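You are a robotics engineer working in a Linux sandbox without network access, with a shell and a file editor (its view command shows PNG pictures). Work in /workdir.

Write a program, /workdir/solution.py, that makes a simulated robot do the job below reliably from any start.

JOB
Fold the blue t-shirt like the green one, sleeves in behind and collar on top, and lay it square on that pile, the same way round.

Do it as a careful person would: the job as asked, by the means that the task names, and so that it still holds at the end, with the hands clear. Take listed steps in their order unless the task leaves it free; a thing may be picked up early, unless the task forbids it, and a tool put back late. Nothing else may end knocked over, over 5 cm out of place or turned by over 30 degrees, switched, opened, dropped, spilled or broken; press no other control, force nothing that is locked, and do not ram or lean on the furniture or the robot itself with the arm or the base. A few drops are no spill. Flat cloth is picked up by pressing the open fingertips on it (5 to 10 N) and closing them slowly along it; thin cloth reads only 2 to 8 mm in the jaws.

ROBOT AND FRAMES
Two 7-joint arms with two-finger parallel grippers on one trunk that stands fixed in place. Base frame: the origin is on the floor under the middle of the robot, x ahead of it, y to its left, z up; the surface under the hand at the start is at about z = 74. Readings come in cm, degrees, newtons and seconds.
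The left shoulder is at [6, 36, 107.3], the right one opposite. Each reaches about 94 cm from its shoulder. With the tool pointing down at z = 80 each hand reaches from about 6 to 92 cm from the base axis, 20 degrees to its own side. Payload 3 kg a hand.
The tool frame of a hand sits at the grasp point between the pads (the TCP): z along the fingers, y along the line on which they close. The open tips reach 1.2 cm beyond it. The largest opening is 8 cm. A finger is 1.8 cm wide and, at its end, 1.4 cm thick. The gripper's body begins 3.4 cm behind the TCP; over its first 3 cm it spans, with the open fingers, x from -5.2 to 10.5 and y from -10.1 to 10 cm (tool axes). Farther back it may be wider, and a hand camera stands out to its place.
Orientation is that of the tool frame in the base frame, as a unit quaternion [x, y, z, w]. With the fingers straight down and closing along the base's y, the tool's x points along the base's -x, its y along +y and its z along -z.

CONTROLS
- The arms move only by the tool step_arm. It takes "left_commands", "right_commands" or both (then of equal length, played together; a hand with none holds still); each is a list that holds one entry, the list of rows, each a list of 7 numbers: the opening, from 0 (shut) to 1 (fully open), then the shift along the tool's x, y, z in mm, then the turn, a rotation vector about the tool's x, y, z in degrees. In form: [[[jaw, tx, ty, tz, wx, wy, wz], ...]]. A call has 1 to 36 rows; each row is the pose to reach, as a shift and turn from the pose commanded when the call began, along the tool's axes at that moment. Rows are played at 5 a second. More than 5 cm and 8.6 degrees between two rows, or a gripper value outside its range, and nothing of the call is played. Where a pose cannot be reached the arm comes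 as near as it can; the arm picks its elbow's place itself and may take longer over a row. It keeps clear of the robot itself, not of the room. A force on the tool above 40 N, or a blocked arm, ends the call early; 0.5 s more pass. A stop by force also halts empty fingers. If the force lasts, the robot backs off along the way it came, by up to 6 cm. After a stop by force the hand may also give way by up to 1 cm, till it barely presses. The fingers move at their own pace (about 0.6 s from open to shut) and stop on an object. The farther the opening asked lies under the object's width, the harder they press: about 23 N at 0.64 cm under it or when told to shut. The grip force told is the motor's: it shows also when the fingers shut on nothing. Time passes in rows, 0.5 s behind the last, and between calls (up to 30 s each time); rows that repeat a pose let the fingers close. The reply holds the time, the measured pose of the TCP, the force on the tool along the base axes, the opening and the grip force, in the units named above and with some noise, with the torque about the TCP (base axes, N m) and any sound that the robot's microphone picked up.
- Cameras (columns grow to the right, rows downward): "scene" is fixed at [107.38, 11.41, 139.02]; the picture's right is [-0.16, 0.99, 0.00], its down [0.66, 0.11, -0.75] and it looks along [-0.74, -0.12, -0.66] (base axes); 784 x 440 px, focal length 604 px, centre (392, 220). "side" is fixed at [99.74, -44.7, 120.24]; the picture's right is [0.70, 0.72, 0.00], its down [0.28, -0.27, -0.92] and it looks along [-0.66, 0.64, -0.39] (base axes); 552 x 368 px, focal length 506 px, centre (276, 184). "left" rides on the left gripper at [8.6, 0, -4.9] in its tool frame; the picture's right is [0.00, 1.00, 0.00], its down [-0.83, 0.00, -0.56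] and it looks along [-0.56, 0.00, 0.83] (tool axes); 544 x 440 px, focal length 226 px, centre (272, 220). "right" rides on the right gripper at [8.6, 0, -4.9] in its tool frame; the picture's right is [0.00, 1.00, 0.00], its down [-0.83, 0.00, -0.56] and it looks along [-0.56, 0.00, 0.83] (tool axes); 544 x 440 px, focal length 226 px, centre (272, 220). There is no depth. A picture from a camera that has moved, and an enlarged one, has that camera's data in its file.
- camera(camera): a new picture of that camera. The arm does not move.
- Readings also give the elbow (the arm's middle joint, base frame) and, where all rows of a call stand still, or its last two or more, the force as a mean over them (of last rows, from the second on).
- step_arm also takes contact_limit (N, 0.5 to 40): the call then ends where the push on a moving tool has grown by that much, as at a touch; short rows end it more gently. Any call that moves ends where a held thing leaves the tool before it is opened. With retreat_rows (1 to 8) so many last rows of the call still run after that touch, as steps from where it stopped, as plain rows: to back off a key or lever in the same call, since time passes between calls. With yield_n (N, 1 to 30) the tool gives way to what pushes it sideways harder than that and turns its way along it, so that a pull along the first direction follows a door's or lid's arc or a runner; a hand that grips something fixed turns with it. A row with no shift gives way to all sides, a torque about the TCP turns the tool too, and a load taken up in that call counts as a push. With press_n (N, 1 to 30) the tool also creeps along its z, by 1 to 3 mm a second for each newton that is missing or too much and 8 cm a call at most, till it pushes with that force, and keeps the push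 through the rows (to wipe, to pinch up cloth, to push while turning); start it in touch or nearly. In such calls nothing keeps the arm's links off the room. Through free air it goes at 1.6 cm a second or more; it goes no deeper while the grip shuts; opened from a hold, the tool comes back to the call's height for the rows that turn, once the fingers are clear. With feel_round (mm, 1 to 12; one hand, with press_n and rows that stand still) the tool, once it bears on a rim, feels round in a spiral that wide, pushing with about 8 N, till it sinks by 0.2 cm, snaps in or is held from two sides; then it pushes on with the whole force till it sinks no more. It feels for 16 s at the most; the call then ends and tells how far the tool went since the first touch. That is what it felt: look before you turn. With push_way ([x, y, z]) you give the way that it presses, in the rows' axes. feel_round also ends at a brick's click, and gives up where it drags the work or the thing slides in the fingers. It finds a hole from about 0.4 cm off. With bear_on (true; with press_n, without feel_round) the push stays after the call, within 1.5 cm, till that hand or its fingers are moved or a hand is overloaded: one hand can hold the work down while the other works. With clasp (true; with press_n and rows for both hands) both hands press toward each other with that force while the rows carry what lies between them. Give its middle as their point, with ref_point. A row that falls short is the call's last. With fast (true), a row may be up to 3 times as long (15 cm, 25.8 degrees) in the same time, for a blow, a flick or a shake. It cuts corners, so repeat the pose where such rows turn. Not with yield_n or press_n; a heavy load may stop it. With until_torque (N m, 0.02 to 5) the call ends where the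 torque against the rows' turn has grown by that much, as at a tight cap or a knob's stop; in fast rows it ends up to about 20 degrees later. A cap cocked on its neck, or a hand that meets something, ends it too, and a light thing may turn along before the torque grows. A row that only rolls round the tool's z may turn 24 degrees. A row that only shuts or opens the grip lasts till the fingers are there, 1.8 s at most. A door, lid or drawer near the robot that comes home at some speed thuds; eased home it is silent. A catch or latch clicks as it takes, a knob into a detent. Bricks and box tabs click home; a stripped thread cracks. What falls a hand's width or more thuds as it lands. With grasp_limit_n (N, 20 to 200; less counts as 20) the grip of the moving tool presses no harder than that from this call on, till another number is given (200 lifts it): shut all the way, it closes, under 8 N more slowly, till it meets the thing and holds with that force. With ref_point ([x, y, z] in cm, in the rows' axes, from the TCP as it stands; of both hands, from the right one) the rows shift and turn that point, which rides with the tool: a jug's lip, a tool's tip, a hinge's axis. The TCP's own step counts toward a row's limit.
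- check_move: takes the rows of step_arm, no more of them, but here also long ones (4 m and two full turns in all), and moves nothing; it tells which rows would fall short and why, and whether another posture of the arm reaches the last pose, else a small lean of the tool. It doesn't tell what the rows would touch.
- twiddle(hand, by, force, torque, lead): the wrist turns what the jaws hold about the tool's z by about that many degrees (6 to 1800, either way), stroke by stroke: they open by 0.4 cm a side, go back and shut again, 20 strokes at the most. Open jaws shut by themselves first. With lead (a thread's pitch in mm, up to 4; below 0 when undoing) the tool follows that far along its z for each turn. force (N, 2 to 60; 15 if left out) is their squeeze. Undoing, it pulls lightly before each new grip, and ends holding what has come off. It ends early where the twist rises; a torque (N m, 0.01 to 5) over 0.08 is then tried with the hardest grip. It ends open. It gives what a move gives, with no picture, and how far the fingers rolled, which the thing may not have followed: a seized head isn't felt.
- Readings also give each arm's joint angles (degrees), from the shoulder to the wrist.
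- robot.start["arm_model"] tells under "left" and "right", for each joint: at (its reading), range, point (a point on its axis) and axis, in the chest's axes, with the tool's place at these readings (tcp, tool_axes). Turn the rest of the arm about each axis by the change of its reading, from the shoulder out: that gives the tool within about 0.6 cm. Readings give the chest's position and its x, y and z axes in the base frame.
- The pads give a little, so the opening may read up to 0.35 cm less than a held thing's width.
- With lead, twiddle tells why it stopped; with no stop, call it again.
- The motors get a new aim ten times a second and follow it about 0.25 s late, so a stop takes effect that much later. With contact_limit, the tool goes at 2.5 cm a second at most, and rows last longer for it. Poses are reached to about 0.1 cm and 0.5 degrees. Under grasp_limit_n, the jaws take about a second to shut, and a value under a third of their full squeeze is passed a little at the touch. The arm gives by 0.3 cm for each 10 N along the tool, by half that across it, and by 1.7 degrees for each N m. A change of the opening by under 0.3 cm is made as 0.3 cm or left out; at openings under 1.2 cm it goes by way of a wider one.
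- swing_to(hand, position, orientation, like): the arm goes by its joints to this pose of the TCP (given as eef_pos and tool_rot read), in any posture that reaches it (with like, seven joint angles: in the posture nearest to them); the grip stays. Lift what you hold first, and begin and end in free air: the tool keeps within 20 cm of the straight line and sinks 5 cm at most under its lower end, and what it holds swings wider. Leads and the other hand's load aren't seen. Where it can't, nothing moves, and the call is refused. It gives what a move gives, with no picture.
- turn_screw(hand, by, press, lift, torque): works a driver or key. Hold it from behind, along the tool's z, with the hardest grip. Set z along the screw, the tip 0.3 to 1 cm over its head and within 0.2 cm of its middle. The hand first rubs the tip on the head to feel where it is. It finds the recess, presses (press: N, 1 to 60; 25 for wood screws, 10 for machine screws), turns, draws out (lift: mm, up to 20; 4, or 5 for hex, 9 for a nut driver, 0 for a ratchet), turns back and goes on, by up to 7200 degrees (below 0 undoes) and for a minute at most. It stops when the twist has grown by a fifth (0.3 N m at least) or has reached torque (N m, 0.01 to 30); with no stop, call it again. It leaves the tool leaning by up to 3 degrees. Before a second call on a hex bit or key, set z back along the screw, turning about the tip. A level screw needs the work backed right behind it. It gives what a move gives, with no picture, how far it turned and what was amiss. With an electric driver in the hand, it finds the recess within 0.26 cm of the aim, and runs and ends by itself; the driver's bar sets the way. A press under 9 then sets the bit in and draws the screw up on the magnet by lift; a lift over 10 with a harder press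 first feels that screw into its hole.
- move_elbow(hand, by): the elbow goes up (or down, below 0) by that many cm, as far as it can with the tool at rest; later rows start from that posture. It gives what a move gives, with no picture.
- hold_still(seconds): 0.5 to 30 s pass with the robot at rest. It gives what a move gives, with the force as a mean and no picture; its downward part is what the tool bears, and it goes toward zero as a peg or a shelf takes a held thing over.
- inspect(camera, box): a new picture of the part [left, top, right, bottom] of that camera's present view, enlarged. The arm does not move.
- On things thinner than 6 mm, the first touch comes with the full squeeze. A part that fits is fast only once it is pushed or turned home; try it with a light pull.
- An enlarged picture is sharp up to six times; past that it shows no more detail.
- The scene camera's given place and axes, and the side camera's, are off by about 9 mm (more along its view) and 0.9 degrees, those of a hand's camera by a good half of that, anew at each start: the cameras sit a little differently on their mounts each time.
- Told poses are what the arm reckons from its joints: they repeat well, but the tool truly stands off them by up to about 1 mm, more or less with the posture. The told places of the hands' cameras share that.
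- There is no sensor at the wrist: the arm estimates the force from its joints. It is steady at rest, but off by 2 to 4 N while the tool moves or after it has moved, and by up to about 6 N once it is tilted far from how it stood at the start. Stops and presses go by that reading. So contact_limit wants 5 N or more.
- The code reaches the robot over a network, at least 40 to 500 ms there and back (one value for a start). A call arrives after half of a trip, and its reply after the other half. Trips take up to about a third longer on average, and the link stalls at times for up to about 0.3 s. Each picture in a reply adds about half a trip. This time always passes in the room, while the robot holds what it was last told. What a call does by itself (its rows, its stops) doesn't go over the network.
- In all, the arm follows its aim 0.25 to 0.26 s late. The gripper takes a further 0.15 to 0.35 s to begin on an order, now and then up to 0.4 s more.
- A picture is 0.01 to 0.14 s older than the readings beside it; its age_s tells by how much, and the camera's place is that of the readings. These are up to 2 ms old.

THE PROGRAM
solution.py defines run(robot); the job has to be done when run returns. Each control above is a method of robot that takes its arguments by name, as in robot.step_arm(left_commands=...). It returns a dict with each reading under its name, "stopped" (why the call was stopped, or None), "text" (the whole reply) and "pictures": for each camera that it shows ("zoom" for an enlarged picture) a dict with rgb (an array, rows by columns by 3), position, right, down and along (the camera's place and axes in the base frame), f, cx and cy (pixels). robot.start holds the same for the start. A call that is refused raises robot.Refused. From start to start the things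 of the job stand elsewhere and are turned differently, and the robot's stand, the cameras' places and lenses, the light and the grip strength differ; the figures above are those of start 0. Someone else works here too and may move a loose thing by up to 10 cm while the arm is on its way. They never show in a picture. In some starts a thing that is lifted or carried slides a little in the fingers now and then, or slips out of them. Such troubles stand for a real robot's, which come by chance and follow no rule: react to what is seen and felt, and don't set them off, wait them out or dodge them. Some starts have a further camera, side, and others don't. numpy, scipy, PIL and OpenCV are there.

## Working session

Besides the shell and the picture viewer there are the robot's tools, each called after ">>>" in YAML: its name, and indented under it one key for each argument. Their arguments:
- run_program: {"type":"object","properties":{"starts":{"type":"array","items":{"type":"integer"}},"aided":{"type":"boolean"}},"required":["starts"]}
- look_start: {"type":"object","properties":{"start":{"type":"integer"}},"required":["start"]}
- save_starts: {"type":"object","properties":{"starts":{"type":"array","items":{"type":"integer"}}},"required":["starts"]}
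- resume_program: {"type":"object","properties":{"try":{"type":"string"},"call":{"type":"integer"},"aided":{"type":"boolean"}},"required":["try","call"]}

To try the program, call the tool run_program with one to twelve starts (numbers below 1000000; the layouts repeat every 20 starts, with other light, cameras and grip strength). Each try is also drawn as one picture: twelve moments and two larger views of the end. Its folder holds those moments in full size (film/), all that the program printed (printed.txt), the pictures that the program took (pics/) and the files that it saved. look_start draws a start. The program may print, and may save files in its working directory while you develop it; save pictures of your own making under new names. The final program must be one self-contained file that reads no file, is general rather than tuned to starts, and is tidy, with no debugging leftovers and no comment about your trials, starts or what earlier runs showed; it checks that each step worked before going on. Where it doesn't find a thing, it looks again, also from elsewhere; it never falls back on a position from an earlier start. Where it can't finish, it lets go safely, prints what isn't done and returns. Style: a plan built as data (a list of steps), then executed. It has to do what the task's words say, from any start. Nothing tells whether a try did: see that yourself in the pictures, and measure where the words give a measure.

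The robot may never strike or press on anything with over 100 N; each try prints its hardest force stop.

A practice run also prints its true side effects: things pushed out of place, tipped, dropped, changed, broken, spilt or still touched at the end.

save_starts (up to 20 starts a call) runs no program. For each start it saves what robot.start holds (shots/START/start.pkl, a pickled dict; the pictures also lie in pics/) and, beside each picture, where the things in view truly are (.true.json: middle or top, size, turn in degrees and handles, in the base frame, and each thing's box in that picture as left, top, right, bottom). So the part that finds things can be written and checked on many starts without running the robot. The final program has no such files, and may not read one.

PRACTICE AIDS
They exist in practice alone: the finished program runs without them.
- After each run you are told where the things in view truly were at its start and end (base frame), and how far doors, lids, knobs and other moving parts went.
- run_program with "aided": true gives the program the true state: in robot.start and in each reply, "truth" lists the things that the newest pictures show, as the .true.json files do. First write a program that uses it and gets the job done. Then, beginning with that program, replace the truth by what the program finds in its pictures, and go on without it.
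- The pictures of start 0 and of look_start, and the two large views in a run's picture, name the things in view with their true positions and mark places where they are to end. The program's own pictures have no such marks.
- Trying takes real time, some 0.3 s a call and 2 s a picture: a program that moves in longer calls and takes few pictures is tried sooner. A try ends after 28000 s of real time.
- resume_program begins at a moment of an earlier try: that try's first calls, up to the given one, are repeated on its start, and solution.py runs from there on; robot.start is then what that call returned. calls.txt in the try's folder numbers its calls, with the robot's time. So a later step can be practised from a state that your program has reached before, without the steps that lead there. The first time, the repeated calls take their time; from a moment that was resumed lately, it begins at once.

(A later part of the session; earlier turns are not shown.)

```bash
        apart = np.linalg.norm(bodies[0][:, None] - bodies[1], axis=2).min() > 5 and abs(left.place - right.place) > 20
        if apart and cost < 17:
            return {"left": left, "right": right}
    raise Failed("an upper corner is covered")


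def lay_by_shoulders(job):
    """Lay the shirt out by its upper corners, so that its lower half lies flat."""
    lay = job.shirt
    spots = upper_grips(job, job.plan, lay)
    layers = [np.ravel(lay.layers(np.array([grip.place]))) for grip in spots.values()]
    left, right = (points[off_shirt(points) < 0.6] for points in layers)
    approach(job, spots)
    take(job, spots)
    lay_forward(job, abs(left[:, None] - right).min(), [(min(33, job.bench.length), 7, 10)])
    set_down(job)


def cross_ways(bench, frame, along, z, half_span=13.4):
    """Poses of both hands on a line across a shirt, their jaws closing along the shirt."""
    line = Frame(world(frame, along), bench.frame.turn + wrap(frame.turn - bench.frame.turn, 180))
    return {hand: way(hand, world(line, 1j * half_span * SIDE[hand]), z, tool(spin_across(bench, hand, line.turn), 5))
            for hand in HANDS}


def lies_print_up(plan, hem):
    return np.count_nonzero(local(hem, plan.places[plan.print]).real < 27) >= 8


def shows_print(job):
    """Whether the print shows on the part of the held shirt that lies on the table."""
    plans = (Plan(job.rig.picture(hand), job.table, world(job.bench.frame, 14), TABLE, (16, 18)) for hand in HANDS)
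    return any(plan.area(plan.print) > 6 for plan in plans)


def lay_by_hem(job):
    """Let the shirt hang from its hem, so that sleeves and collar fall out, and lay it down with the print up."""
    plan, hem, bench, spots = job.plan, job.shirt, job.bench, {}
    for hand, pose in cross_ways(bench, hem, 3.4, TABLE, 14).items():
        spin = spin_across(bench, hand, hem.turn)
        spots[hand] = grips(job, plan, hand, lambda places, goal=flat(pose.point): abs(places - goal),
                            {spin + turn * SIDE[hand]: turn / 25 for turn in range(0, 81, 20)})[0][1]
    span = abs(spots["left"].place - spots["right"].place)
    approach(job, spots)
    take(job, spots)
    if not lies_print_up(plan, hem):
        end = min(35, bench.length)
        lay_forward(job, span, [(end - 9, 8, 10), (end - 7, 17, 10)], across=True)
        if bench.alongside or shows_print(job):
            carry_stretched(job, span, [(end, 7, 10)], across=True)
            set_down(job)
            job.collar = -180
            return
    lay_backward(job, span)
    job.collar = 0


def see_shirt(job):
    job.plan = job.locate_shirt()


def change_hands(job, why):
    """Have the shirt drawn out anew, so that the left hand gets the corner that the right one held."""
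    job.lead = job.dropped[-1]
    raise Failed(why)


def see_corners(job):
    see_shirt(job)
    turn = job.bench.frame.turn
    job.shirt, miss = fit_lay(job.plan, turn)
    if miss > 1.12 or 25 < abs(wrap(job.shirt.frame.turn - turn)) < 118:
        raise Failed("the shirt does not lie flat enough to tell its corners")
    if job.bench.alongside and distance("left", job.shirt.place(SLEEVE_TIPS)).min() > PINCH_REACH + 3:
        change_hands(job, "the left hand reaches neither sleeve")


def see_hem(job):
    see_shirt(job)
    job.shirt = find_hem(job.plan, job.bench.frame.turn)
    if job.shirt is None:
        raise Failed("the shirt's lower half does not lie flat")
    if job.bench.alongside and lies_print_up(job.plan, job.shirt):
        change_hands(job, "the left hand would not reach the shirt's right side")


def see_body(job):
    see_shirt(job)
    job.shirt = find_body(job.plan, job.bench.frame.turn + job.collar)
    if job.shirt is None:
        raise Failed("the shirt does not lie flat with its print up")
E
python - <<'E'
s=open('/workdir/src/f_fold.py').read()
tail=s[s.index('# ---------------------------------------------------------------- the plan'):]
head='''

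# ---------------------------------------------------------------- folding

HALF = 21.2  # from the hem to the cross fold
TUCK = 8.4  # from the shirt's middle to the line at which a side is turned under
TUCK_GRIPS = {"left": -9.35, "right": 6.95}  # where the hands hold that line, from its middle toward the collar

# A push to the pile's left. On the way the pile turns by bend; halfway it is turned by swerve on top of that.
Push = namedtuple("Push", "length bend swerve")


def pushed(start, push, share=1.0):
    """Where a pile comes to by a share of a push."""
    shares = share * np.r_[np.linspace(0.05, 0.95, 10), 1]
    turns = start.turn + push.bend * shares + 4 * push.swerve * shares * (1 - shares)
    return Frame(start.centre + 1j * push.length * share * cis(turns[:-1]).mean(), turns[-1])


def gentle(push):
    """Whether the pile follows the fingertips round the push's curves."""
    return abs(push.bend) + 4 * abs(push.swerve) <= 2.201 * abs(push.length)


def working_push(job):
    """The shortest push after which both hands reach across the pile."""
    pushes = [Push(length, np.clip(job.table.turn - 10 - job.pile.turn, -2.2 * length, 2.2 * length), swerve)
              for length in range(46) for swerve in (0, 5, 10, 15)]
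    for push in sorted(filter(gentle, pushes), key=lambda push: push.length + push.swerve / 2):
        frame = pushed(job.pile, push)
        corner = at(world(frame, complex(TUCK_GRIPS["left"], -TUCK)), PILE_TOP + 3)
        if spare_reach("left", corner, tool(frame.turn, 30)) > 0 and local(job.table, frame.centre).real > 11:
            return push
    raise Failed("the pile cannot be brought within reach of both hands")


def tuck_ways(job, frame, across, z, lean):
    """Poses of both hands on a line along a folded shirt; the nearer hand leans, to keep the arms apart."""
    near = 1 if job.bench.alongside else (1 + cis(frame.turn).real) / 2
    rots = {"left": tool(frame.turn, lean * near), "right": tool(frame.turn + 180, lean * (1 - near))}
    return {hand: way(hand, world(frame, complex(TUCK_GRIPS[hand], across)), z, rots[hand]) for hand in HANDS}


def parking_place(job):
    """Where the shirt, folded in half, waits beside the place that the pile will be brought to."""
    table = job.table
    y = local(table, pushed(job.pile, working_push(job)).centre).imag
    if job.bench.alongside:
        return Frame(world(table, complex(TUCK + 5.6, y + 24)), table.turn - 90)
    for depth in (14.5, 13, 11.5):
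        park = Frame(world(table, complex(depth, y + 32)), table.turn + job.collar)
        pose = tuck_ways(job, park, -TUCK, TABLE + TOUCH, 0)["left"]
        if job.is_clear(pose.point, pose.rot) and distance("left", flat(pose.point)) < 75:
            break
    return park


def fold_in_half(job):
    """Lift the spread shirt by its middle and lay it down collar up, the lower half beneath."""
    rig, bench, body, park = job.rig, job.bench, job.shirt, parking_place(job)
    fold = Frame(world(park, -PILE.real / 2), park.turn)
    spots = {hand: Grip(flat(pose.point), pose.rot, 0.22)
             for hand, pose in cross_ways(bench, body, HALF, TABLE + TOUCH).items()}
    approach(job, spots)
    take(job, spots)
    lift = [cross_ways(bench, body, HALF, TABLE + 30)] + [cross_ways(bench, fold, 20, TABLE + 28)] * 3
    rig.move(together(lift), step=3)
    rig.require_hold(*HANDS)
    lay = [cross_ways(bench, fold, along, TABLE + height) for along, height in ((20, 22), (2, 3.5), (0, 2.7))]
    rig.move(together(lay), step=2.5)
    release(job, HANDS, jaw=0.4)
    job.shirt = park


def see_half(job):
    plan = job.look(job.beside(job.shirt.centre, 6 if job.collar else 0), TABLE + 0.7, (22, 30))
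    fold = find_half(plan, job.shirt.turn)
    if fold is None:
        raise Failed("the shirt is not folded in half neatly")
    job.shirt = Frame(world(fold, PILE.real / 2), fold.turn)


def push_pile(job, push):
    """Slide the pile with the open fingertips of the right hand against its side."""
    rig, start, side = job.rig, job.pile, np.sign(push.length)
    lean = 20 if side > 0 else 28
    touch = PILE.imag / 2 + 0.9 * np.cos(np.radians(lean)) + 1.2 * np.sin(np.radians(lean))

    def pose(share, gap, z):
        frame = pushed(start, push, share)
        point = at(world(frame, -1j * side * (touch + gap)), z)
        rot = within_reach("right", point, tool(frame.turn + 90, lean, frame.turn + 90 * side), 0.8)
        return Way(point + 4.7 * abs(rot.apply([0, 1, 0])[2]) * UP, rot, 1.0)

    low, shares = TABLE + 1.7, np.linspace(0, 1, 5 + int(abs(push.length) / 8))
    rig.swing("right", pose(0, 3.5, TABLE + 18))
    rig.move({"right": [pose(0, 3.5, TABLE + 10)]})
    rig.move({"right": [pose(0, 3.5, low)]}, step=1.2, contact_limit=10)
    rig.move({"right": [pose(share, 0, low) for share in shares]}, step=1.5)
    rig.move({"right": [pose(1, 3, low + 0.5), pose(1, 4, TABLE + 18)]})
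    job.pile = pushed(start, push)


def fetch_pile(job):
    """Bring the pile to where both hands reach over it."""
    job.locate_pile(job.pile.centre)
    push = working_push(job)
    if push.length >= 3:
        job.home = job.home or job.pile
        push_pile(job, push)


def see_both(job):
    see_half(job)
    job.locate_pile(job.pile.centre)
    if working_push(job).length >= 3:
        raise Failed("the pile is not within reach of both hands")


def take_tuck_line(job):
    """Pinch the half-folded shirt through all its layers along the line at which its right side turns under."""
    rig, shirt = job.rig, job.shirt
    far = "left" if job.collar and not job.bench.alongside else "right"
    near = OTHER[far]
    above = tuck_ways(job, shirt, -TUCK, TABLE + 14, 25)
    job.rest(near)
    if not job.bench.alongside:
        rig.swing(far, Way(np.array([68, above[far].point[1] + SIDE[far] * 12, TABLE + 26]), tool(-170 * SIDE[far])))
    else:
        rig.swing(far, above[far]._replace(point=above[far].point + 12 * UP))
    behind = job.beside(flat(above[near].point), -9 + 12j * SIDE[near])
    rig.swing(near, way(near, behind, TABLE + 26, above[near].rot))
    rig.move({far: [above[far]]})
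    for lean in (25, 31, 37):
        low = tuck_ways(job, shirt, -TUCK, TABLE + TOUCH, lean)
        if rig.can_follow(together([tuck_ways(job, shirt, -TUCK, TABLE + 9, lean), low])):
            break
    least = {"left": 0.25, "right": 0.52}  # next to the cross fold, the upper layers carry the lower ones
    take(job, {hand: Grip(flat(pose.point), pose.rot, least[hand]) for hand, pose in low.items()},
         opening=0.66, force=8.8)


def lay_on_pile(job):
    """Lift the shirt by its right side and lay it on the pile to and fro, so that both sides end beneath it."""
    rig, shirt = job.rig, job.shirt
    pile = Frame(world(job.pile, 0.4), job.pile.turn)
    take_tuck_line(job)
    start, end = world(shirt, -1j * TUCK), world(pile, -5j)
    frames = [Frame(start + (end - start) * share, shirt.turn + (pile.turn - shirt.turn) * share)
              for share in np.linspace(0, 1, 9)]
    for turning, high, low in ((35, 35, 30), (45, 35, 30), (45, 45, 30), (45, 45, 40), (55, 55, 40), (65, 65, 45)):
        carry = [tuck_ways(job, shirt, -TUCK + 3, TABLE + 22, low)]
        carry += [tuck_ways(job, frame, 0, PILE_TOP + 35, turning) for frame in frames]
        carry += [tuck_ways(job, pile, -5, PILE_TOP + 35, high)]
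        lay = [tuck_ways(job, pile, across, PILE_TOP + height, high if height > 20 else low)
               for across, height in ((-5, 31), (12, 17), (2, 12), (-5.2, 5.5), (-7.2, 3.8))]
        if rig.can_follow(together(carry + lay)):
            break
    rig.move(together(carry), step=3)
    rig.call("hold_still", seconds=2.5)
    rig.require_hold(*HANDS)
    rig.move(together(lay), step=2)
    release(job, HANDS, jaw=0.4)
    rig.move({"left": [way("left", world(pile, -22 + 20j), TABLE + 26, tool(pile.turn, 25))]})


def see_neat(job):
    faults = fold_faults(job.look(job.beside(job.pile.centre, 3), PILE_TOP + 1.5, (20, 22)), job.pile)
    if faults:
        raise Failed("the shirt does not lie neatly on the pile: " + ", ".join(faults))


def return_pile(job):
    """Slide the pile back to where it stood."""
    def miss(values):
        push = Push(*values)
        end = pushed(job.pile, push)
        sharp = max(abs(push.bend) + 4 * abs(push.swerve) - 3 * abs(push.length), 0)
        return (abs(end.centre - job.home.centre) ** 2 + (wrap(end.turn - job.home.turn) / 6) ** 2
                + (push.swerve / 6) ** 2 + sharp ** 2)

    if job.home is not None:
        guess = [local(job.pile, job.home.centre).imag, 0, 0]
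        push = Push(*optimize.minimize(miss, guess, method="Powell").x)
        if abs(push.length) > 1.5:
            push_pile(job, push)


def see_home(job):
    """Check that the pile is back, by the shirt that now tops it."""
    plan = job.look(job.pile.centre, PILE_TOP + 1.5, (24, 26))
    if plan.area(plan.shirt) < 250:
        raise Failed("the folded shirt is not to be seen")
    job.pile = fit_box(plan.places[plan.shirt], job.pile.turn).frame
    if job.home and (abs(job.pile.centre - job.home.centre) > 3.8 or abs(job.pile.turn - job.home.turn) > 20):
        raise Failed("the pile is not back in its place")


# ---------------------------------------------------------------- setbacks

def let_go(job):
    """Lay down on the table whatever the hands hold, and take them clear."""
    rig = job.rig
    nearer_first = sorted(HANDS, key=lambda hand: local(job.table, flat(rig.point(hand))).real)
    keeper = next((hand for hand in nearer_first[::-1] if rig.holds(hand)), None)
    for hand in nearer_first:
        if hand != keeper:
            point, rot = rig.aim[hand]
            aside = way(hand, flat(point) - 6 + 8j * SIDE[hand], max(point[2] + 4, TABLE + 20), rot)
            with suppress(Failed):
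                rig.move({hand: [Way(jaw=0.6), Way(point + 4 * UP), aside]})
            job.rest(hand)
    if keeper is not None:
        with suppress(Failed):
            lay_in_line(job, keeper)
        release(job, [keeper])
        job.rest(keeper)


def clear_pile(job):
    """Take the blue shirt off the pile, if it lies there, and put the pile back."""
    top = outline_points(job.pile, PILE - 5 - 5j)
    for _ in range(2):
        plan = job.look(job.pile.centre, PILE_TOP + 1, (24, 26))
        depth = plan.sample(plan.depth_in(plan.shirt), top)
        if depth.max() < 0.5:
            break
        place = top[np.argmax(np.minimum(depth, 3) + 0.05 * local(job.pile, top).real)]
        spots = {"right": Grip(place, radial("right", place, PILE_TOP + TOUCH).rot)}
        approach(job, spots)
        take(job, spots, PILE_TOP, hover=2.0)
        let_go(job)
    job.locate_pile(job.pile.centre)
    return_pile(job)
    job.home = None


'''
tail=tail.replace("        if action not in used:\n","        if action not in used and job.lead is None:\n")
open('/workdir/src/f_fold.py','w').write(head+tail)
E
cat src/[a-f]_*.py > tmp/build.py; awk 'length>120' tmp/build.py; python -m pyflakes tmp/build.py; cat > tmp/t20.py <<'E'
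exec(open('/workdir/tmp/ctx.py').read().split("if __name__")[0])
import time
fs=sorted(glob.glob('/workdir/runs/03[3-6]_start*/pics/004_right.png'))+['/workdir/shots/11/pics/000_right.png']
for f in fs:
    if not os.path.exists(f): print('no',f); continue
    t=time.time(); r=find_table(Plan(load(f),Frame(0,0),64-22j,TABLE,(32,42)))
    g=f.replace('004_right','002_left').replace('000_right','000_left')
    l=find_table(Plan(load(g),Frame(0,0),64+22j,TABLE,(32,42)))
    print(f.split('/')[3],*[x and (round(abs(x.centre),1),x.turn) for x in (r,l)],round(time.time()-t,1))
E
python tmp/t20.py | sed 's/np.float64//g'
```

```text
033_start20 ((51.2), 0) ((51.0), 0) 3.0
033_start21 ((50.4), 1) ((50.2), 0) 3.0
033_start22 ((51.2), 0) ((50.8), 0) 3.0
033_start23 ((56.0), 1) ((56.6), 0) 3.1
033_start24 ((51.0), 0) ((51.2), 1) 3.1
033_start25 ((50.8), 1) ((51.6), 0) 3.1
033_start26 ((50.6), 0) ((50.8), 0) 3.0
033_start29 ((51.4), 0) ((51.6), 0) 3.0
033_start30 ((56.0), 0) ((56.0), 0) 2.9
033_start32 ((50.0), 1) ((50.8), 0) 2.2
033_start36 ((51.2), 0) ((51.4), 0) 2.0
033_start39 ((50.6), 0) ((51.6), 0) 3.0
034_start40 ((51.0), 0) ((50.2), 0) 3.2
034_start43 ((55.8), 0) ((56.6), 1) 3.2
034_start45 ((51.0), 0) ((50.8), 0) 2.2
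034_start47 ((51.4), 0) ((50.8), 0) 1.8
034_start48 ((50.8), 1) ((51.4), 0) 1.8
034_start50 ((55.2), 0) ((55.8), 1) 1.8
034_start53 ((50.8), 0) ((51.2), 1) 1.9
034_start54 ((51.0), 0) ((51.0), 0) 1.8
034_start55 ((56.0), 0) ((55.2), 0) 2.1
034_start56 ((52.0), 0) ((51.0), 0) 2.8
034_start57 ((50.6), 0) ((51.2), 0) 2.3
034_start58 ((51.2), 0) ((50.8), 0) 2.6
036_start60 ((50.4), 0) ((51.4), 0) 1.8
036_start61 ((50.6), 0) ((51.6), 0) 1.8
036_start62 ((50.6), 0) ((50.8), -1) 1.9
036_start63 ((55.2), 0) ((56.0), 0) 2.0
036_start64 ((51.2), 0) ((50.6), 0) 2.0
036_start65 ((50.8), 1) ((51.0), 0) 2.0
036_start66 ((50.6), 1) ((50.6), 0) 1.8
036_start67 ((50.8), 0) ((50.2), 0) 1.8
036_start69 ((51.2), 0) ((51.2), 0) 2.9
036_start70 ((56.0), 0) ((56.2), 0) 1.8
036_start72 ((50.6), 0) ((50.8), 0) 1.9
036_start79 ((51.2), 0) ((50.6), 0) 1.8
11 ((52.2), -45) ((50.8), -45) 1.6
python3.13: No module named pyflakes
```

```bash
cd /workdir; ls; wc -l src/*.py; cp clean_036.py solution.py; cat src/a_base.py
```

```text
clean_034.py
clean_036.py
dev
pics
runs
shots
solution.py
src
src_031
src_033
src_034
src_036
start0
tmp
  237 src/a_base.py
  101 src/b_see.py
   83 src/c_find.py
  180 src/c_model.py
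  434 src/d_unfold.py
  298 src/f_fold.py
 1333 total
"""Fold the blue t-shirt like the green one and leave it square on the pile.

Units are cm, degrees and newtons. Places on the table are complex numbers x + iy.
"""
from collections import namedtuple
from contextlib import suppress

import cv2
import numpy as np
from scipy import ndimage, optimize, stats
from scipy.spatial.transform import Rotation

HANDS = ("left", "right")
SIDE = {"left": 1, "right": -1}
OTHER = {"left": "right", "right": "left"}
SHOULDER = {"left": np.array([6.0, 36.0, 107.3]), "right": np.array([6.0, -36.0, 107.3])}
TABLE = 74.0
PILE_TOP = TABLE + 4.2
TOUCH = 1.6  # height of the TCP over a surface on which the fingertips rest
PINCH_REACH = 84.0  # how far from its shoulder a hand can pinch at the table
UP = np.array([0.0, 0.0, 1.0])


class Failed(Exception):
    """A step did not do what it should."""


# ---------------------------------------------------------------- geometry

def cis(degrees):
    return np.exp(1j * np.radians(degrees))


def heading(vector):
    return np.degrees(np.angle(vector))


def wrap(degrees, period=360):
    return (degrees + period / 2) % period - period / 2


def at(place, z):
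    return np.array([place.real, place.imag, z], float)


def flat(point):
    return complex(point[0], point[1])


Frame = namedtuple("Frame", "centre turn")


def world(frame, offset):
    return frame.centre + cis(frame.turn) * offset


def local(frame, place):
    return (place - frame.centre) / cis(frame.turn)


def tool(spin, lean=0.0, toward=None):
    """Fingers down, the camera opposite the heading spin, the tips leaning toward a heading."""
    toward = np.radians(spin if toward is None else toward)
    tilt = Rotation.from_rotvec(np.radians(lean) * np.array([np.sin(toward), -np.cos(toward), 0.0]))
    return tilt * Rotation.from_euler("z", spin, degrees=True) * Rotation.from_quat([0, 1, 0, 0])


def bearing(hand, place):
    return heading(place - flat(SHOULDER[hand]))


def distance(hand, places):
    return abs(places - flat(SHOULDER[hand]))


def spare_reach(hand, point, rot):
    """How much farther the wrist could be from the shoulder in this pose."""
    axis = rot.apply(UP)
    span = point - 20.7 * axis - SHOULDER[hand]
    along = span @ axis
    return 71.9 - np.hypot(np.linalg.norm(span - along * axis) - 8.8, along)


def within_reach(hand, point, rot, spare=2.0):
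    """The orientation rot, leaned away from the shoulder as far as the point calls for."""
    away = np.radians(bearing(hand, flat(point)))
    axis = np.array([np.sin(away), -np.cos(away), 0.0])
    options = [Rotation.from_rotvec(np.radians(lean) * axis) * rot for lean in range(0, 72, 2)]
    return max(options, key=lambda option: min(spare_reach(hand, point, option), spare))


Way = namedtuple("Way", "point rot jaw", defaults=(None, None, None))


def way(hand, place, z, rot, jaw=None):
    point = at(place, z)
    return Way(point, within_reach(hand, point, rot), jaw)


def radial(hand, place, z, lean=0.0, jaw=None):
    """A pose whose jaws close across the line from the shoulder."""
    return way(hand, place, z, tool(bearing(hand, place), lean), jaw)


# ---------------------------------------------------------------- the robot

class Rig:
    """Moves the hands through poses in the base frame and takes corrected pictures."""

    def __init__(self, robot):
        self.robot = robot
        self.state = robot.start
        self.aim = {hand: self.pose(hand) for hand in HANDS}
        self.jaw = {hand: 0.0 if self.width(hand) < 1.5 else min(self.width(hand) / 8, 1.0) for hand in HANDS}
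        self.mount = {hand: (np.zeros(3), 0.0) for hand in HANDS}

    def pose(self, hand):
        return np.array(self.state[hand + "_eef_pos"], float), Rotation.from_quat(self.state[hand + "_tool_rot"])

    def point(self, hand):
        return self.pose(hand)[0]

    def width(self, hand):
        return self.state[hand + "_gripper_width"]

    def holds(self, hand):
        return self.jaw[hand] == 0 and self.width(hand) > 0.06

    def require_hold(self, *hands):
        for hand in hands:
            if not self.holds(hand):
                raise Failed(f"the {hand} hand has no cloth")

    def call(self, name, **arguments):
        try:
            self.state = getattr(self.robot, name)(**arguments)
        except self.robot.Refused as refusal:
            raise Failed(f"{name} was refused: {refusal}") from None

    def rows(self, tracks):
        rows = {}
        for hand, track in tracks.items():
            point, rot = self.aim[hand]
            rows[hand + "_commands"] = [[
                np.r_[w.jaw or 0, rot.inv().apply(w.point - point) * 10,
                      (rot.inv() * w.rot).as_rotvec(degrees=True)].tolist() for w in track]]
        return rows

    def can_follow(self, ways):
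        """Whether the hands could go through these waypoints."""
        try:
            return "short" not in self.robot.check_move(**self.rows(ways))["text"]
        except self.robot.Refused:
            return False

    def play(self, tracks, may_stop=False, **options):
        """Play one list of poses per hand, all of one length."""
        for first in range(0, len(next(iter(tracks.values()))), 36):
            rows = self.rows({hand: track[first:first + 36] for hand, track in tracks.items()})
            self.call("step_arm", **rows, **options)
            stopped, worst = self.state["stopped"], 0.0
            for hand, track in tracks.items():
                last = track[first:first + 36][-1]
                miss = np.linalg.norm(self.point(hand) - last.point)
                worst = max(worst, miss)
                follows = not stopped and "press_n" not in options and miss < 0.8
                self.aim[hand] = (last.point, last.rot) if follows else self.pose(hand)
                if not stopped or self.jaw[hand] > 0:
                    self.jaw[hand] = last.jaw
            if stopped and may_stop:
                return
            if stopped:
                raise Failed(f"the arm was stopped: {stopped}")
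            if worst > 2.5 and "press_n" not in options:
                raise Failed("a hand fell short of its pose")

    def move(self, ways, step=4.5, **options):
        """Go through each hand's waypoints, the hands keeping time with each other."""
        now = {hand: Way(*self.aim[hand], self.jaw[hand]) for hand in ways}
        tracks = {hand: [] for hand in ways}
        for index in range(max(map(len, ways.values()))):
            goal = {}
            for hand, points in ways.items():
                given = points[min(index, len(points) - 1)]
                goal[hand] = Way(*(old if new is None else new for old, new in zip(now[hand], given)))
            turn = {hand: (now[hand].rot.inv() * goal[hand].rot).as_rotvec() for hand in ways}
            count = int(max(max(np.linalg.norm(goal[hand].point - now[hand].point) / step,
                                np.degrees(np.linalg.norm(turn[hand])) / 8) for hand in ways)) + 1
            for hand in ways:
                a, b = now[hand], goal[hand]
                tracks[hand] += [Way(a.point + (b.point - a.point) * t, a.rot * Rotation.from_rotvec(turn[hand] * t),
                                     a.jaw * (1 - t) + b.jaw * t) for t in np.arange(1, count + 1) / count]
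            now = goal
        self.play(tracks, **options)

    def swing(self, hand, goal):
        """Go to a pose in free air, in a posture with the elbow up and a little outward."""
        away = bearing(hand, flat(goal.point))
        inward = wrap(-SIDE[hand] * (heading(flat(goal.rot.apply([0, 1, 0]))) - 90 - away) - 40) + 40
        like = [-SIDE[hand] * away - 35, 25, 35, 100, -20, 60, np.clip(15 - inward, -150, 150)]
        try:
            self.call("swing_to", hand=hand, position=goal.point.tolist(),
                      orientation=goal.rot.as_quat().tolist(), like=like)
        except Failed:
            self.move({hand: [goal]})
        self.aim[hand] = self.pose(hand)
        if self.state["stopped"]:
            raise Failed(f"the arm was stopped: {self.state['stopped']}")
        if goal.jaw is not None and abs(goal.jaw - self.jaw[hand]) > 0.01:
            self.move({hand: [Way(jaw=goal.jaw)]})

    def pinch(self, hands, opening, force):
        """Press the open fingertips on the cloth just beneath them and close them along it."""
        for jaws in ([opening] * 3 + [opening / 2, 0, 0], [0, 0], [0, 0]):
            self.play({hand: [Way(*self.aim[hand], jaw) for jaw in jaws] for hand in hands},
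                      may_stop=True, press_n=force)
            if not self.state["stopped"]:
                return
        raise Failed(f"the pinch was stopped: {self.state['stopped']}")

    def picture(self, hand, around=None):
        """A picture of the hand's camera, enlarged to the given points if there are any."""
        if around is None:
            return self.corrected(hand, self.robot.camera(camera=hand)["pictures"][hand])
        point, rot = self.pose(hand)
        lens = dict(position=point + rot.apply([8.6, 0, -4.9]), right=rot.apply([0, 1, 0]),
                    down=rot.apply([-0.83, 0, -0.56]), along=rot.apply([-0.56, 0, 0.83]), f=226, cx=272, cy=220)
        pixels = project(lens, np.array(around))
        box = np.clip(np.r_[pixels.min(0), pixels.max(0)], 0, [544, 440] * 2).astype(int).tolist()
        return self.corrected(hand, self.robot.inspect(camera=hand, box=box)["pictures"]["zoom"])

    def corrected(self, hand, picture):
        shift, roll = self.mount[hand]
        right, down, along = (np.array(picture[key], float) for key in ("right", "down", "along"))
        return dict(picture, position=picture["position"] + shift @ [right, down, along],
                    right=right + roll * down, down=down - roll * right, along=along)
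```

```bash
cd /workdir; cat src/b_see.py
```

```text
# ---------------------------------------------------------------- pictures

def project(picture, points):
    offset = points - np.asarray(picture["position"])
    depth = np.maximum(offset @ picture["along"], 1e-3)
    return np.stack([picture["cx"] + picture["f"] * (offset @ picture["right"]) / depth,
                     picture["cy"] + picture["f"] * (offset @ picture["down"]) / depth], -1)


def mount_error(pictures):
    """Shift and roll of a hand's camera on its mount, from where it shows the open finger pads."""
    bright = np.max([cv2.GaussianBlur(p["rgb"].max(2).astype(np.float32), (0, 0), 0.8) for p in pictures], 0)
    corners = []
    for left in (70, 304):
        window = cv2.resize(bright[250:400, left:left + 170], None, fx=4, fy=4, interpolation=cv2.INTER_CUBIC)
        smooth = cv2.blur(window, (81, 81))
        seed = np.unravel_index(smooth.argmin(), smooth.shape)
        dark = window < 0.67 * smooth[seed] + 0.33 * np.percentile(window, 75)
        labels = ndimage.label(cv2.morphologyEx(dark.astype(np.uint8), cv2.MORPH_OPEN, np.ones((9, 9))))[0]
        rows, columns = np.nonzero(labels == labels[seed])
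        columns = columns[rows < rows.min() + 180]
        corners.append((left + (columns.max() + 1 if left < 272 else columns.min()) / 4, 250 + rows.min() / 4))
    (u0, v0), (u1, v1) = corners
    depth = 226 * 8 / max(u1 - u0, 1)
    shift = np.array([-((u0 + u1) / 2 - 272) * depth / 226,
                      3.22 - ((v0 + v1) / 2 - 220) * (depth - 0.5) / 226, 9.85 - depth])
    roll = (v0 - v1) / max(u1 - u0, 1)
    if np.linalg.norm(shift) > 2 or abs(roll) > 0.04:
        return None
    return shift + [roll * 3.22, 0, 0], roll


def colours(rgb):
    """Masks of the blue cloth, its red print and the green cloth."""
    red, green, blue = np.moveaxis(cv2.GaussianBlur(rgb, (0, 0), 0.7).astype(np.float32) + 4, -1, 0)
    near_blue = ndimage.binary_dilation(blue > 1.4 * red, iterations=2)
    return dict(blue=near_blue & (blue > 1.12 * red) & (blue > 0.93 * green),
                print=(red > 1.45 * green) & (blue > 0.87 * green) & (red > 90),
                green=(green > 1.04 * red) & (green > 1.2 * blue))


def largest(mask, opening=3):
    """The largest blob of a mask with its holes filled."""
    mask = cv2.morphologyEx(mask.astype(np.uint8), cv2.MORPH_OPEN, np.ones((opening, opening)))
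    labels, count = ndimage.label(mask)
    if not count:
        return mask > 0
    return ndimage.binary_fill_holes(labels == np.bincount(labels.ravel())[1:].argmax() + 1)


class Plan:
    """A picture laid flat on the level z, its rows parallel to the table's edge."""
    CELL = 0.2

    def __init__(self, picture, table, centre, z, half):
        self.table = table
        self.grid = Frame(centre + complex(*half) * cis(table.turn), table.turn + 180)
        rows, columns = np.indices([round(2 * h / self.CELL) for h in half])
        self.places = world(self.grid, self.CELL * (rows + 1j * columns))
        self.from_edge = local(table, self.places).real
        points = np.stack([self.places.real, self.places.imag, np.full(rows.shape, z)], -1)
        pixels = project(picture, points).astype(np.float32) - 0.5
        self.rgb = cv2.remap(picture["rgb"], pixels[..., 0], pixels[..., 1], cv2.INTER_LINEAR)
        across, down = np.moveaxis((pixels - [picture["cx"], picture["cy"]]) / picture["f"], -1, 0)
        fingers = (down > 0.21) & (abs(across) > 0.28)
        self.seen = ndimage.binary_erosion(self.rgb.any(2) & ~fingers, iterations=6, border_value=1)
        self.masks = colours(self.rgb)
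        cloth = self.masks["blue"] | ndimage.binary_opening(self.masks["print"], iterations=2)
        blend = ndimage.binary_closing(cloth, iterations=3) & ndimage.binary_dilation(self.masks["print"], iterations=4)
        self.shirt = largest(cloth | blend)
        self.print = self.masks["print"] & self.shirt

    def sample(self, image, places):
        index = local(self.grid, np.asarray(places)) / self.CELL
        return ndimage.map_coordinates(np.asarray(image, np.float32), [index.real, index.imag],
                                       order=1, mode="nearest")

    def area(self, mask):
        return np.count_nonzero(mask) * self.CELL ** 2

    def depth_in(self, mask):
        """Distance of each cell from the mask's outline, above 0 inside."""
        return (ndimage.distance_transform_edt(mask) - ndimage.distance_transform_edt(~mask)) * self.CELL


Box = namedtuple("Box", "frame length width")


def fit_box(places, turn):
    """The rectangle round a blob, its length within 45 degrees of the heading turn."""
    def spread(angle):
        spot = places / cis(angle)
        return np.percentile(spot.real, [3, 97]), np.percentile(spot.imag, [3, 97])

    for span, count in ((42, 29), (3, 13)):
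        turn = min(turn + np.linspace(-span, span, count), key=lambda a: np.ptp(spread(a), axis=1).prod())
    along, across = spread(turn)
    return Box(Frame(complex(along.mean(), across.mean()) * cis(turn), turn),
               np.ptp(along) / 0.94, np.ptp(across) / 0.94)
```

```bash
cd /workdir; cat src/c_find.py
```

```text
# ---------------------------------------------------------------- finding things

PILE = complex(22.9, 18.9)  # length and width of a folded shirt


def outline_points(frame, size, spacing=1.0):
    along, across = np.meshgrid(np.arange(-0.5, 0.501, spacing / size.real) * size.real,
                                np.arange(-0.5, 0.501, spacing / size.imag) * size.imag)
    return world(frame, (along + 1j * across).ravel())


def find_pile(plan):
    """The frame of the green shirt, its heading toward the collar."""
    green = largest(plan.masks["green"], 5)
    if not 280 < plan.area(green) < 430:
        return None
    box = fit_box(plan.places[green], plan.table.turn)
    if box.width > box.length:
        box = fit_box(plan.places[green], box.frame.turn - np.copysign(90, box.frame.turn - plan.table.turn))
    if abs(box.length - 20.4) > 2 or abs(box.width - 17.2) > 1.5:
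        return None
    lines = cv2.morphologyEx(cv2.GaussianBlur(plan.rgb[..., 1], (0, 0), 1.2), cv2.MORPH_BLACKHAT, np.ones((11, 11)))
    ribbing = [plan.sample(lines, outline_points(Frame(world(box.frame, end), box.frame.turn), 6 + 10j, 0.2)).mean()
               for end in (5.5, -5.5)]
    frame = box.frame if ribbing[0] > 0.7 * ribbing[1] else Frame(box.frame.centre, wrap(box.frame.turn + 180))
    return Frame(world(frame, PILE.real / 2 - box.length / 2), frame.turn)


def find_table(plan):
    """The frame on the table's near edge, where that is nearest to the robot, pointing across the table."""
    bright = np.log(cv2.GaussianBlur(plan.rgb[..., 1].astype(np.float32), (0, 0), 1.0) + 5)
    valid = np.pad((plan.seen & ~plan.shirt)[1:-1, 1:-1], 1)
    distances, options = np.arange(42, 65, 0.2), []
    for turn in range(-60, 61):
        places = (distances[:, None] + 1j * np.arange(-70, 70, 0.5)) * cis(turn)
        levels, shown = plan.sample(bright, places), plan.sample(valid, places) > 0.99
        drops, shown = ndimage.uniform_filter1d(levels[4:] - levels[:-4], 7), shown[4:] & shown[:-4]
        options += [(np.percentile(drop[seen], 30), Frame(edge * cis(turn), turn))
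                    for edge, drop, seen in zip(distances[2:], drops, shown) if seen.sum() > 70]
    strength, table = max(options, key=lambda option: option[0], default=(0, None))
    return table if strength > 0.04 else None


def find_others(plan):
    """Places on the table that are taken by something other than the shirts."""
    red, _, blue = np.moveaxis(cv2.GaussianBlur(plan.rgb, (0, 0), 1.5).astype(np.float32) + 4, -1, 0)
    warmth = (red - blue) / (red + blue)
    cloth = ndimage.binary_dilation(plan.masks["blue"] | plan.masks["green"] | plan.shirt, iterations=12)
    region = plan.seen & ~cloth & (plan.from_edge > 2)
    warmth /= np.median(warmth[region])
    labels, count = ndimage.label(ndimage.binary_opening(region & (warmth < 0.62), np.ones((7, 7))))
    contrast = cv2.morphologyEx(warmth, cv2.MORPH_GRADIENT, np.ones((7, 7)))
    other = np.zeros_like(region)
    for blob in (labels == index + 1 for index in range(count)):
        rim = ndimage.binary_dilation(blob) & ~blob & region
        glare = not rim.any() or np.median(contrast[rim]) < 0.2 or np.percentile(red[blob], 3) > 250
        if not glare:
            other |= blob
    return plan.places[::4, ::4][ndimage.binary_dilation(other, iterations=8)[::4, ::4]]


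def outline(plan, centre, toward, spread):
    """The straight piece of the shirt's outline that lies from centre toward a heading.

    Returns a frame on it that points outward, and how far the outline strays from it.
    """
    frame, across, steps = Frame(centre, toward), np.linspace(-spread, spread, 25), np.arange(0, 40, 0.1)
    inside = plan.sample(plan.shirt, world(frame, steps + 1j * across[:, None])) > 0.5
    reach = steps[np.argmin(inside, axis=1)]
    slope = stats.theilslopes(reach, across)[0]
    offset = np.median(reach - slope * across)
    stray = np.percentile(abs(reach - slope * across - offset), 90)
    return Frame(world(frame, offset), wrap(toward - np.degrees(np.arctan(slope)))), stray


def sharpest_corner(plan, hand, avoid):
    """The most pointed place of the shirt's outline, if possible within the hand's reach and not one to avoid."""
    cost = cv2.GaussianBlur(plan.shirt.astype(np.float32), (0, 0), 4 / plan.CELL)
    cost += 2 * (plan.from_edge < 3) + (distance(hand, plan.places) > PINCH_REACH + 3)
    for place in avoid:
        cost += abs(plan.places - place) < 10
    return plan.places[plan.shirt][cost[plan.shirt].argmin()]
```

```bash
cd /workdir; cat src/c_model.py
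```

```text
# ---------------------------------------------------------------- the shirt's shape
# A point of the shirt is its distance from the hem + i times its distance from the middle.

CUT = np.array([16j, 28.5 + 16j, 26 + 19.7j, 34.8 + 25.3j, 40.5 + 16j, 45 + 5.7j, 43.7 + 3j])
CUT = np.r_[CUT, CUT[::-1].conj()]
RIM = np.concatenate([np.linspace(a, b, int(abs(b - a) / 3) + 1, endpoint=False)
                      for a, b in zip(CUT, np.roll(CUT, -1))])
SLEEVE_TIPS = CUT[[3, -4]]
PRINT = 23.3  # where the print begins


def cut_distances():
    inside = np.zeros((600, 600), np.uint8)
    cv2.fillPoly(inside, [np.round(np.c_[CUT.imag * 4 + 300, CUT.real * 4 + 200]).astype(np.int32)], 1)
    return (ndimage.distance_transform_edt(1 - inside) - ndimage.distance_transform_edt(inside)) / 4


CUT_DISTANCES = cut_distances()


def off_shirt(points):
    """How far points lie outside the flat shirt, below 0 inside."""
    return ndimage.map_coordinates(CUT_DISTANCES, [points.real * 4 + 200, points.imag * 4 + 300],
                                   order=1, mode="nearest")


def mirrored(crease, places):
    return world(crease, -np.conj(local(crease, places)))


class Lay(namedtuple("Lay", "frame crease")):
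    """A flat shirt whose part beyond a crease is turned back; the crease's frame points outward."""

    def place(self, points):
        places = world(self.frame, points)
        return np.where(local(self.crease, places).real > 0, mirrored(self.crease, places), places)

    def layers(self, places):
        return local(self.frame, places), local(self.frame, mirrored(self.crease, places))

    def off(self, places):
        return np.maximum(np.minimum(*map(off_shirt, self.layers(places))), local(self.crease, places).real)


def fit_lay(plan, laid):
    """The shirt, creased once on the side toward the heading laid, that best matches the outline, and its miss."""
    contour = max(cv2.findContours(plan.shirt.astype(np.uint8), cv2.RETR_EXTERNAL, cv2.CHAIN_APPROX_NONE)[0], key=len)
    hull = cv2.approxPolyDP(cv2.convexHull(contour), 8, True)[:, 0]
    hull, rim = plan.places[hull[:, 1], hull[:, 0]], plan.places[contour[::12, 0, 1], contour[::12, 0, 0]]
    centre, floor = plan.places[plan.shirt].mean(), np.where(local(plan.table, rim).real > 1, -np.inf, 0)
    past_edge = plan.from_edge < 1
    hanging = past_edge & ndimage.binary_dilation((plan.shirt & past_edge).any(0), iterations=10)
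    beyond = np.clip(-plan.depth_in(plan.shirt | hanging), 0, None)

    def build(x, y, turn, offset, toward):
        return Lay(Frame(x + 1j * y - 24 * cis(turn), turn), Frame(centre + offset * cis(toward), toward))

    def misses(values):
        lay = build(*values)
        return np.concatenate([np.maximum(lay.off(rim), floor), plan.sample(beyond, lay.place(RIM))], -1)

    def cost(miss):
        return np.log1p(miss ** 2).mean(-1)

    steps = np.arange(-15, 16, 3.0)
    x, y, turn = (grid.reshape(-1, 1) for grid in np.meshgrid(steps + centre.real, steps + centre.imag,
                                                              np.arange(-180, 180, 8.0)))
    sides = hull - np.roll(hull, 1)
    normals = 1j * sides * np.sign(((hull - centre) / (1j * sides)).real)
    far = (normals / cis(laid)).real.argmax()
    toward = heading(normals[far])
    crease = [((hull[far] - centre) / cis(toward)).real - 1.5, toward]
    fits = [optimize.least_squares(misses, [x[i, 0], y[i, 0], turn[i, 0], *crease],
                                   loss="cauchy", x_scale=[1, 1, 3, 1, 3], max_nfev=25)
            for i in np.argsort(cost(misses([x, y, turn, *crease]) / 2))[:72:3]]
    best = min(fits, key=lambda fit: fit.cost)
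    lay = build(*best.x)
    if local(lay.crease, world(lay.frame, 24)).real > 0:
        turn = wrap(2 * lay.crease.turn + 180 - lay.frame.turn)
        lay = Lay(Frame(mirrored(lay.crease, lay.frame.centre), turn), lay.crease)
    return Lay(Frame(lay.frame.centre, wrap(lay.frame.turn)), lay.crease), np.minimum(abs(best.fun), 4).mean()


def upper_corner_misses(lay, places, side):
    """For each place, how far the cloth that a pinch there would catch is from a shoulder and its sleeve."""
    seam = np.linspace(complex(38.5, 14 * side), complex(35, 21 * side), 8)
    extra = 0.12 * abs(np.arange(8) - 4)
    layers = lay.layers(places)
    outside = [off_shirt(points) for points in layers]
    misses = [((abs(points[:, None] - seam) + extra).min(1)) * np.clip(2.5 - off, 0, 1)
              for points, off in zip(layers, outside)]
    return np.where(np.minimum(*outside) < 0.5, np.maximum(*misses), 99)


def find_sides(plan, waist, spread, slack):
    """The frame midway between the straight sides of a flat body, seen from a frame at its waist, or None."""
    (left, left_stray), (right, right_stray) = (
        outline(plan, waist.centre, waist.turn + 90 * side, spread) for side in (1, -1))
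    turns = wrap(np.array([left.turn - 90, right.turn + 90]) - waist.turn)
    width = abs(left.centre - right.centre)
    if max(abs(width - 31.5) / 3, max(left_stray, right_stray) / 0.9, np.ptp(turns) / 13) > slack:
        return None
    return Frame((left.centre + right.centre) / 2, waist.turn + turns.mean())


def find_hem(plan, turn):
    """The frame at the middle of the hem of a spread shirt whose collar points about to a heading, or None."""
    if plan.area(plan.shirt) < 900:
        return None
    places = plan.places[plan.shirt & (plan.from_edge > 0)]
    along = (places / cis(turn)).real
    for waist in (13, 10, 16):
        middle = find_sides(plan, Frame(places[abs(along - along.min() - waist) < 1].mean(), turn), 5, 1.5)
        if middle is not None:
            hem, stray = outline(plan, middle.centre, middle.turn + 180, 10)
            if abs(wrap(hem.turn - middle.turn - 180)) < 20 and stray < 1:
                return Frame(hem.centre, middle.turn)
    return None


def find_body(plan, turn):
    """The frame at the middle of the hem of a flat shirt that shows its print, told by the print's tip, or None."""
    if plan.area(plan.print) < 25:
        return None
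    spots = plan.places[plan.print]
    middle = Frame(spots.mean(), turn)
    for _ in range(2):
        tip = np.percentile(local(middle, spots).real, 0.5)
        on_table = local(plan.table, world(middle, tip - np.arange(1, 15, 0.25))).real > 0
        spread = max(7 * on_table.mean(), 2.5)
        middle = find_sides(plan, Frame(world(middle, tip + 1.5 - spread), middle.turn), spread, 1.0)
        if middle is None:
            return None
    spots = local(middle, spots)
    tip, top = np.percentile(spots.real, [0.5, 99.5])
    if abs(spots.imag.mean()) > 2.2 or spots.real.mean() < (tip + top) / 2:
        return None
    return Frame(world(middle, tip - PRINT), middle.turn)


def find_half(plan, turn):
    """The frame at the middle of the cross fold of a shirt that is folded in half, or None."""
    if plan.area(plan.print) < 25:
        return None
    fold, stray = outline(plan, plan.places[plan.print].mean(), turn + 180, 12)
    frame = Frame(fold.centre, turn + wrap(fold.turn - 180 - turn))
    length = np.percentile(local(frame, plan.places[plan.shirt]).real, 99.9)
    if stray > 1.0 or abs(frame.turn - turn) > 20 or not 20.5 < length < 25.2:
        return None
    return frame


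def pleats(plan, box):
    """The area of the dark lines on a folded shirt, away from its collar."""
    bright = np.log(cv2.GaussianBlur(plan.rgb.astype(np.float32).sum(2), (0, 0), 0.8) + 10)
    lines = cv2.morphologyEx(bright, cv2.MORPH_BLACKHAT, np.ones((9, 9))) > 0.14
    plain = (plan.depth_in(plan.shirt) > 0.8) & (plan.depth_in(plan.masks["blue"]) > 0.3)
    return plan.area(lines & plain & (abs(plan.places - world(box.frame, box.length / 2)) > 7.5))


def fold_faults(plan, pile):
    """In what ways the folded shirt differs from the pile that it lies on."""
    if plan.area(plan.print) < 25:
        return ["its front does not show"]
    places = plan.places[plan.shirt]
    box = fit_box(places, pile.turn)
    on_pile, on_box = local(pile, places), local(box.frame, places)
    edges = np.r_[np.percentile(on_pile.real, [0.3, 99.7]), np.percentile(on_pile.imag, [0.3, 99.7])]
    outside = np.maximum(abs(on_box.real) - box.length / 2, abs(on_box.imag) - box.width / 2)
    bare = plan.masks["green"] & (plan.depth_in(plan.shirt) < -3)
    measures = {"the green one lies bare": plan.area(bare) / 12,
                "it is turned": abs(box.frame.turn - pile.turn) / 7,
                "its edges are off": abs(abs(edges) - np.repeat([PILE.real, PILE.imag], 2) / 2).max() / 2.4,
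                "its size is off": abs(np.diff(edges)[::2] - [PILE.real, PILE.imag]).max() / 2.4,
                "it has a pleat": pleats(plan, box) / 2.4,
                "something sticks out": np.percentile(outside, 99.9) / 1.8,
                "its front is off the middle": abs(local(box.frame, plan.places[plan.print]).imag.mean()) / 2.0}
    return [fault for fault, share in measures.items() if share > 1]
```

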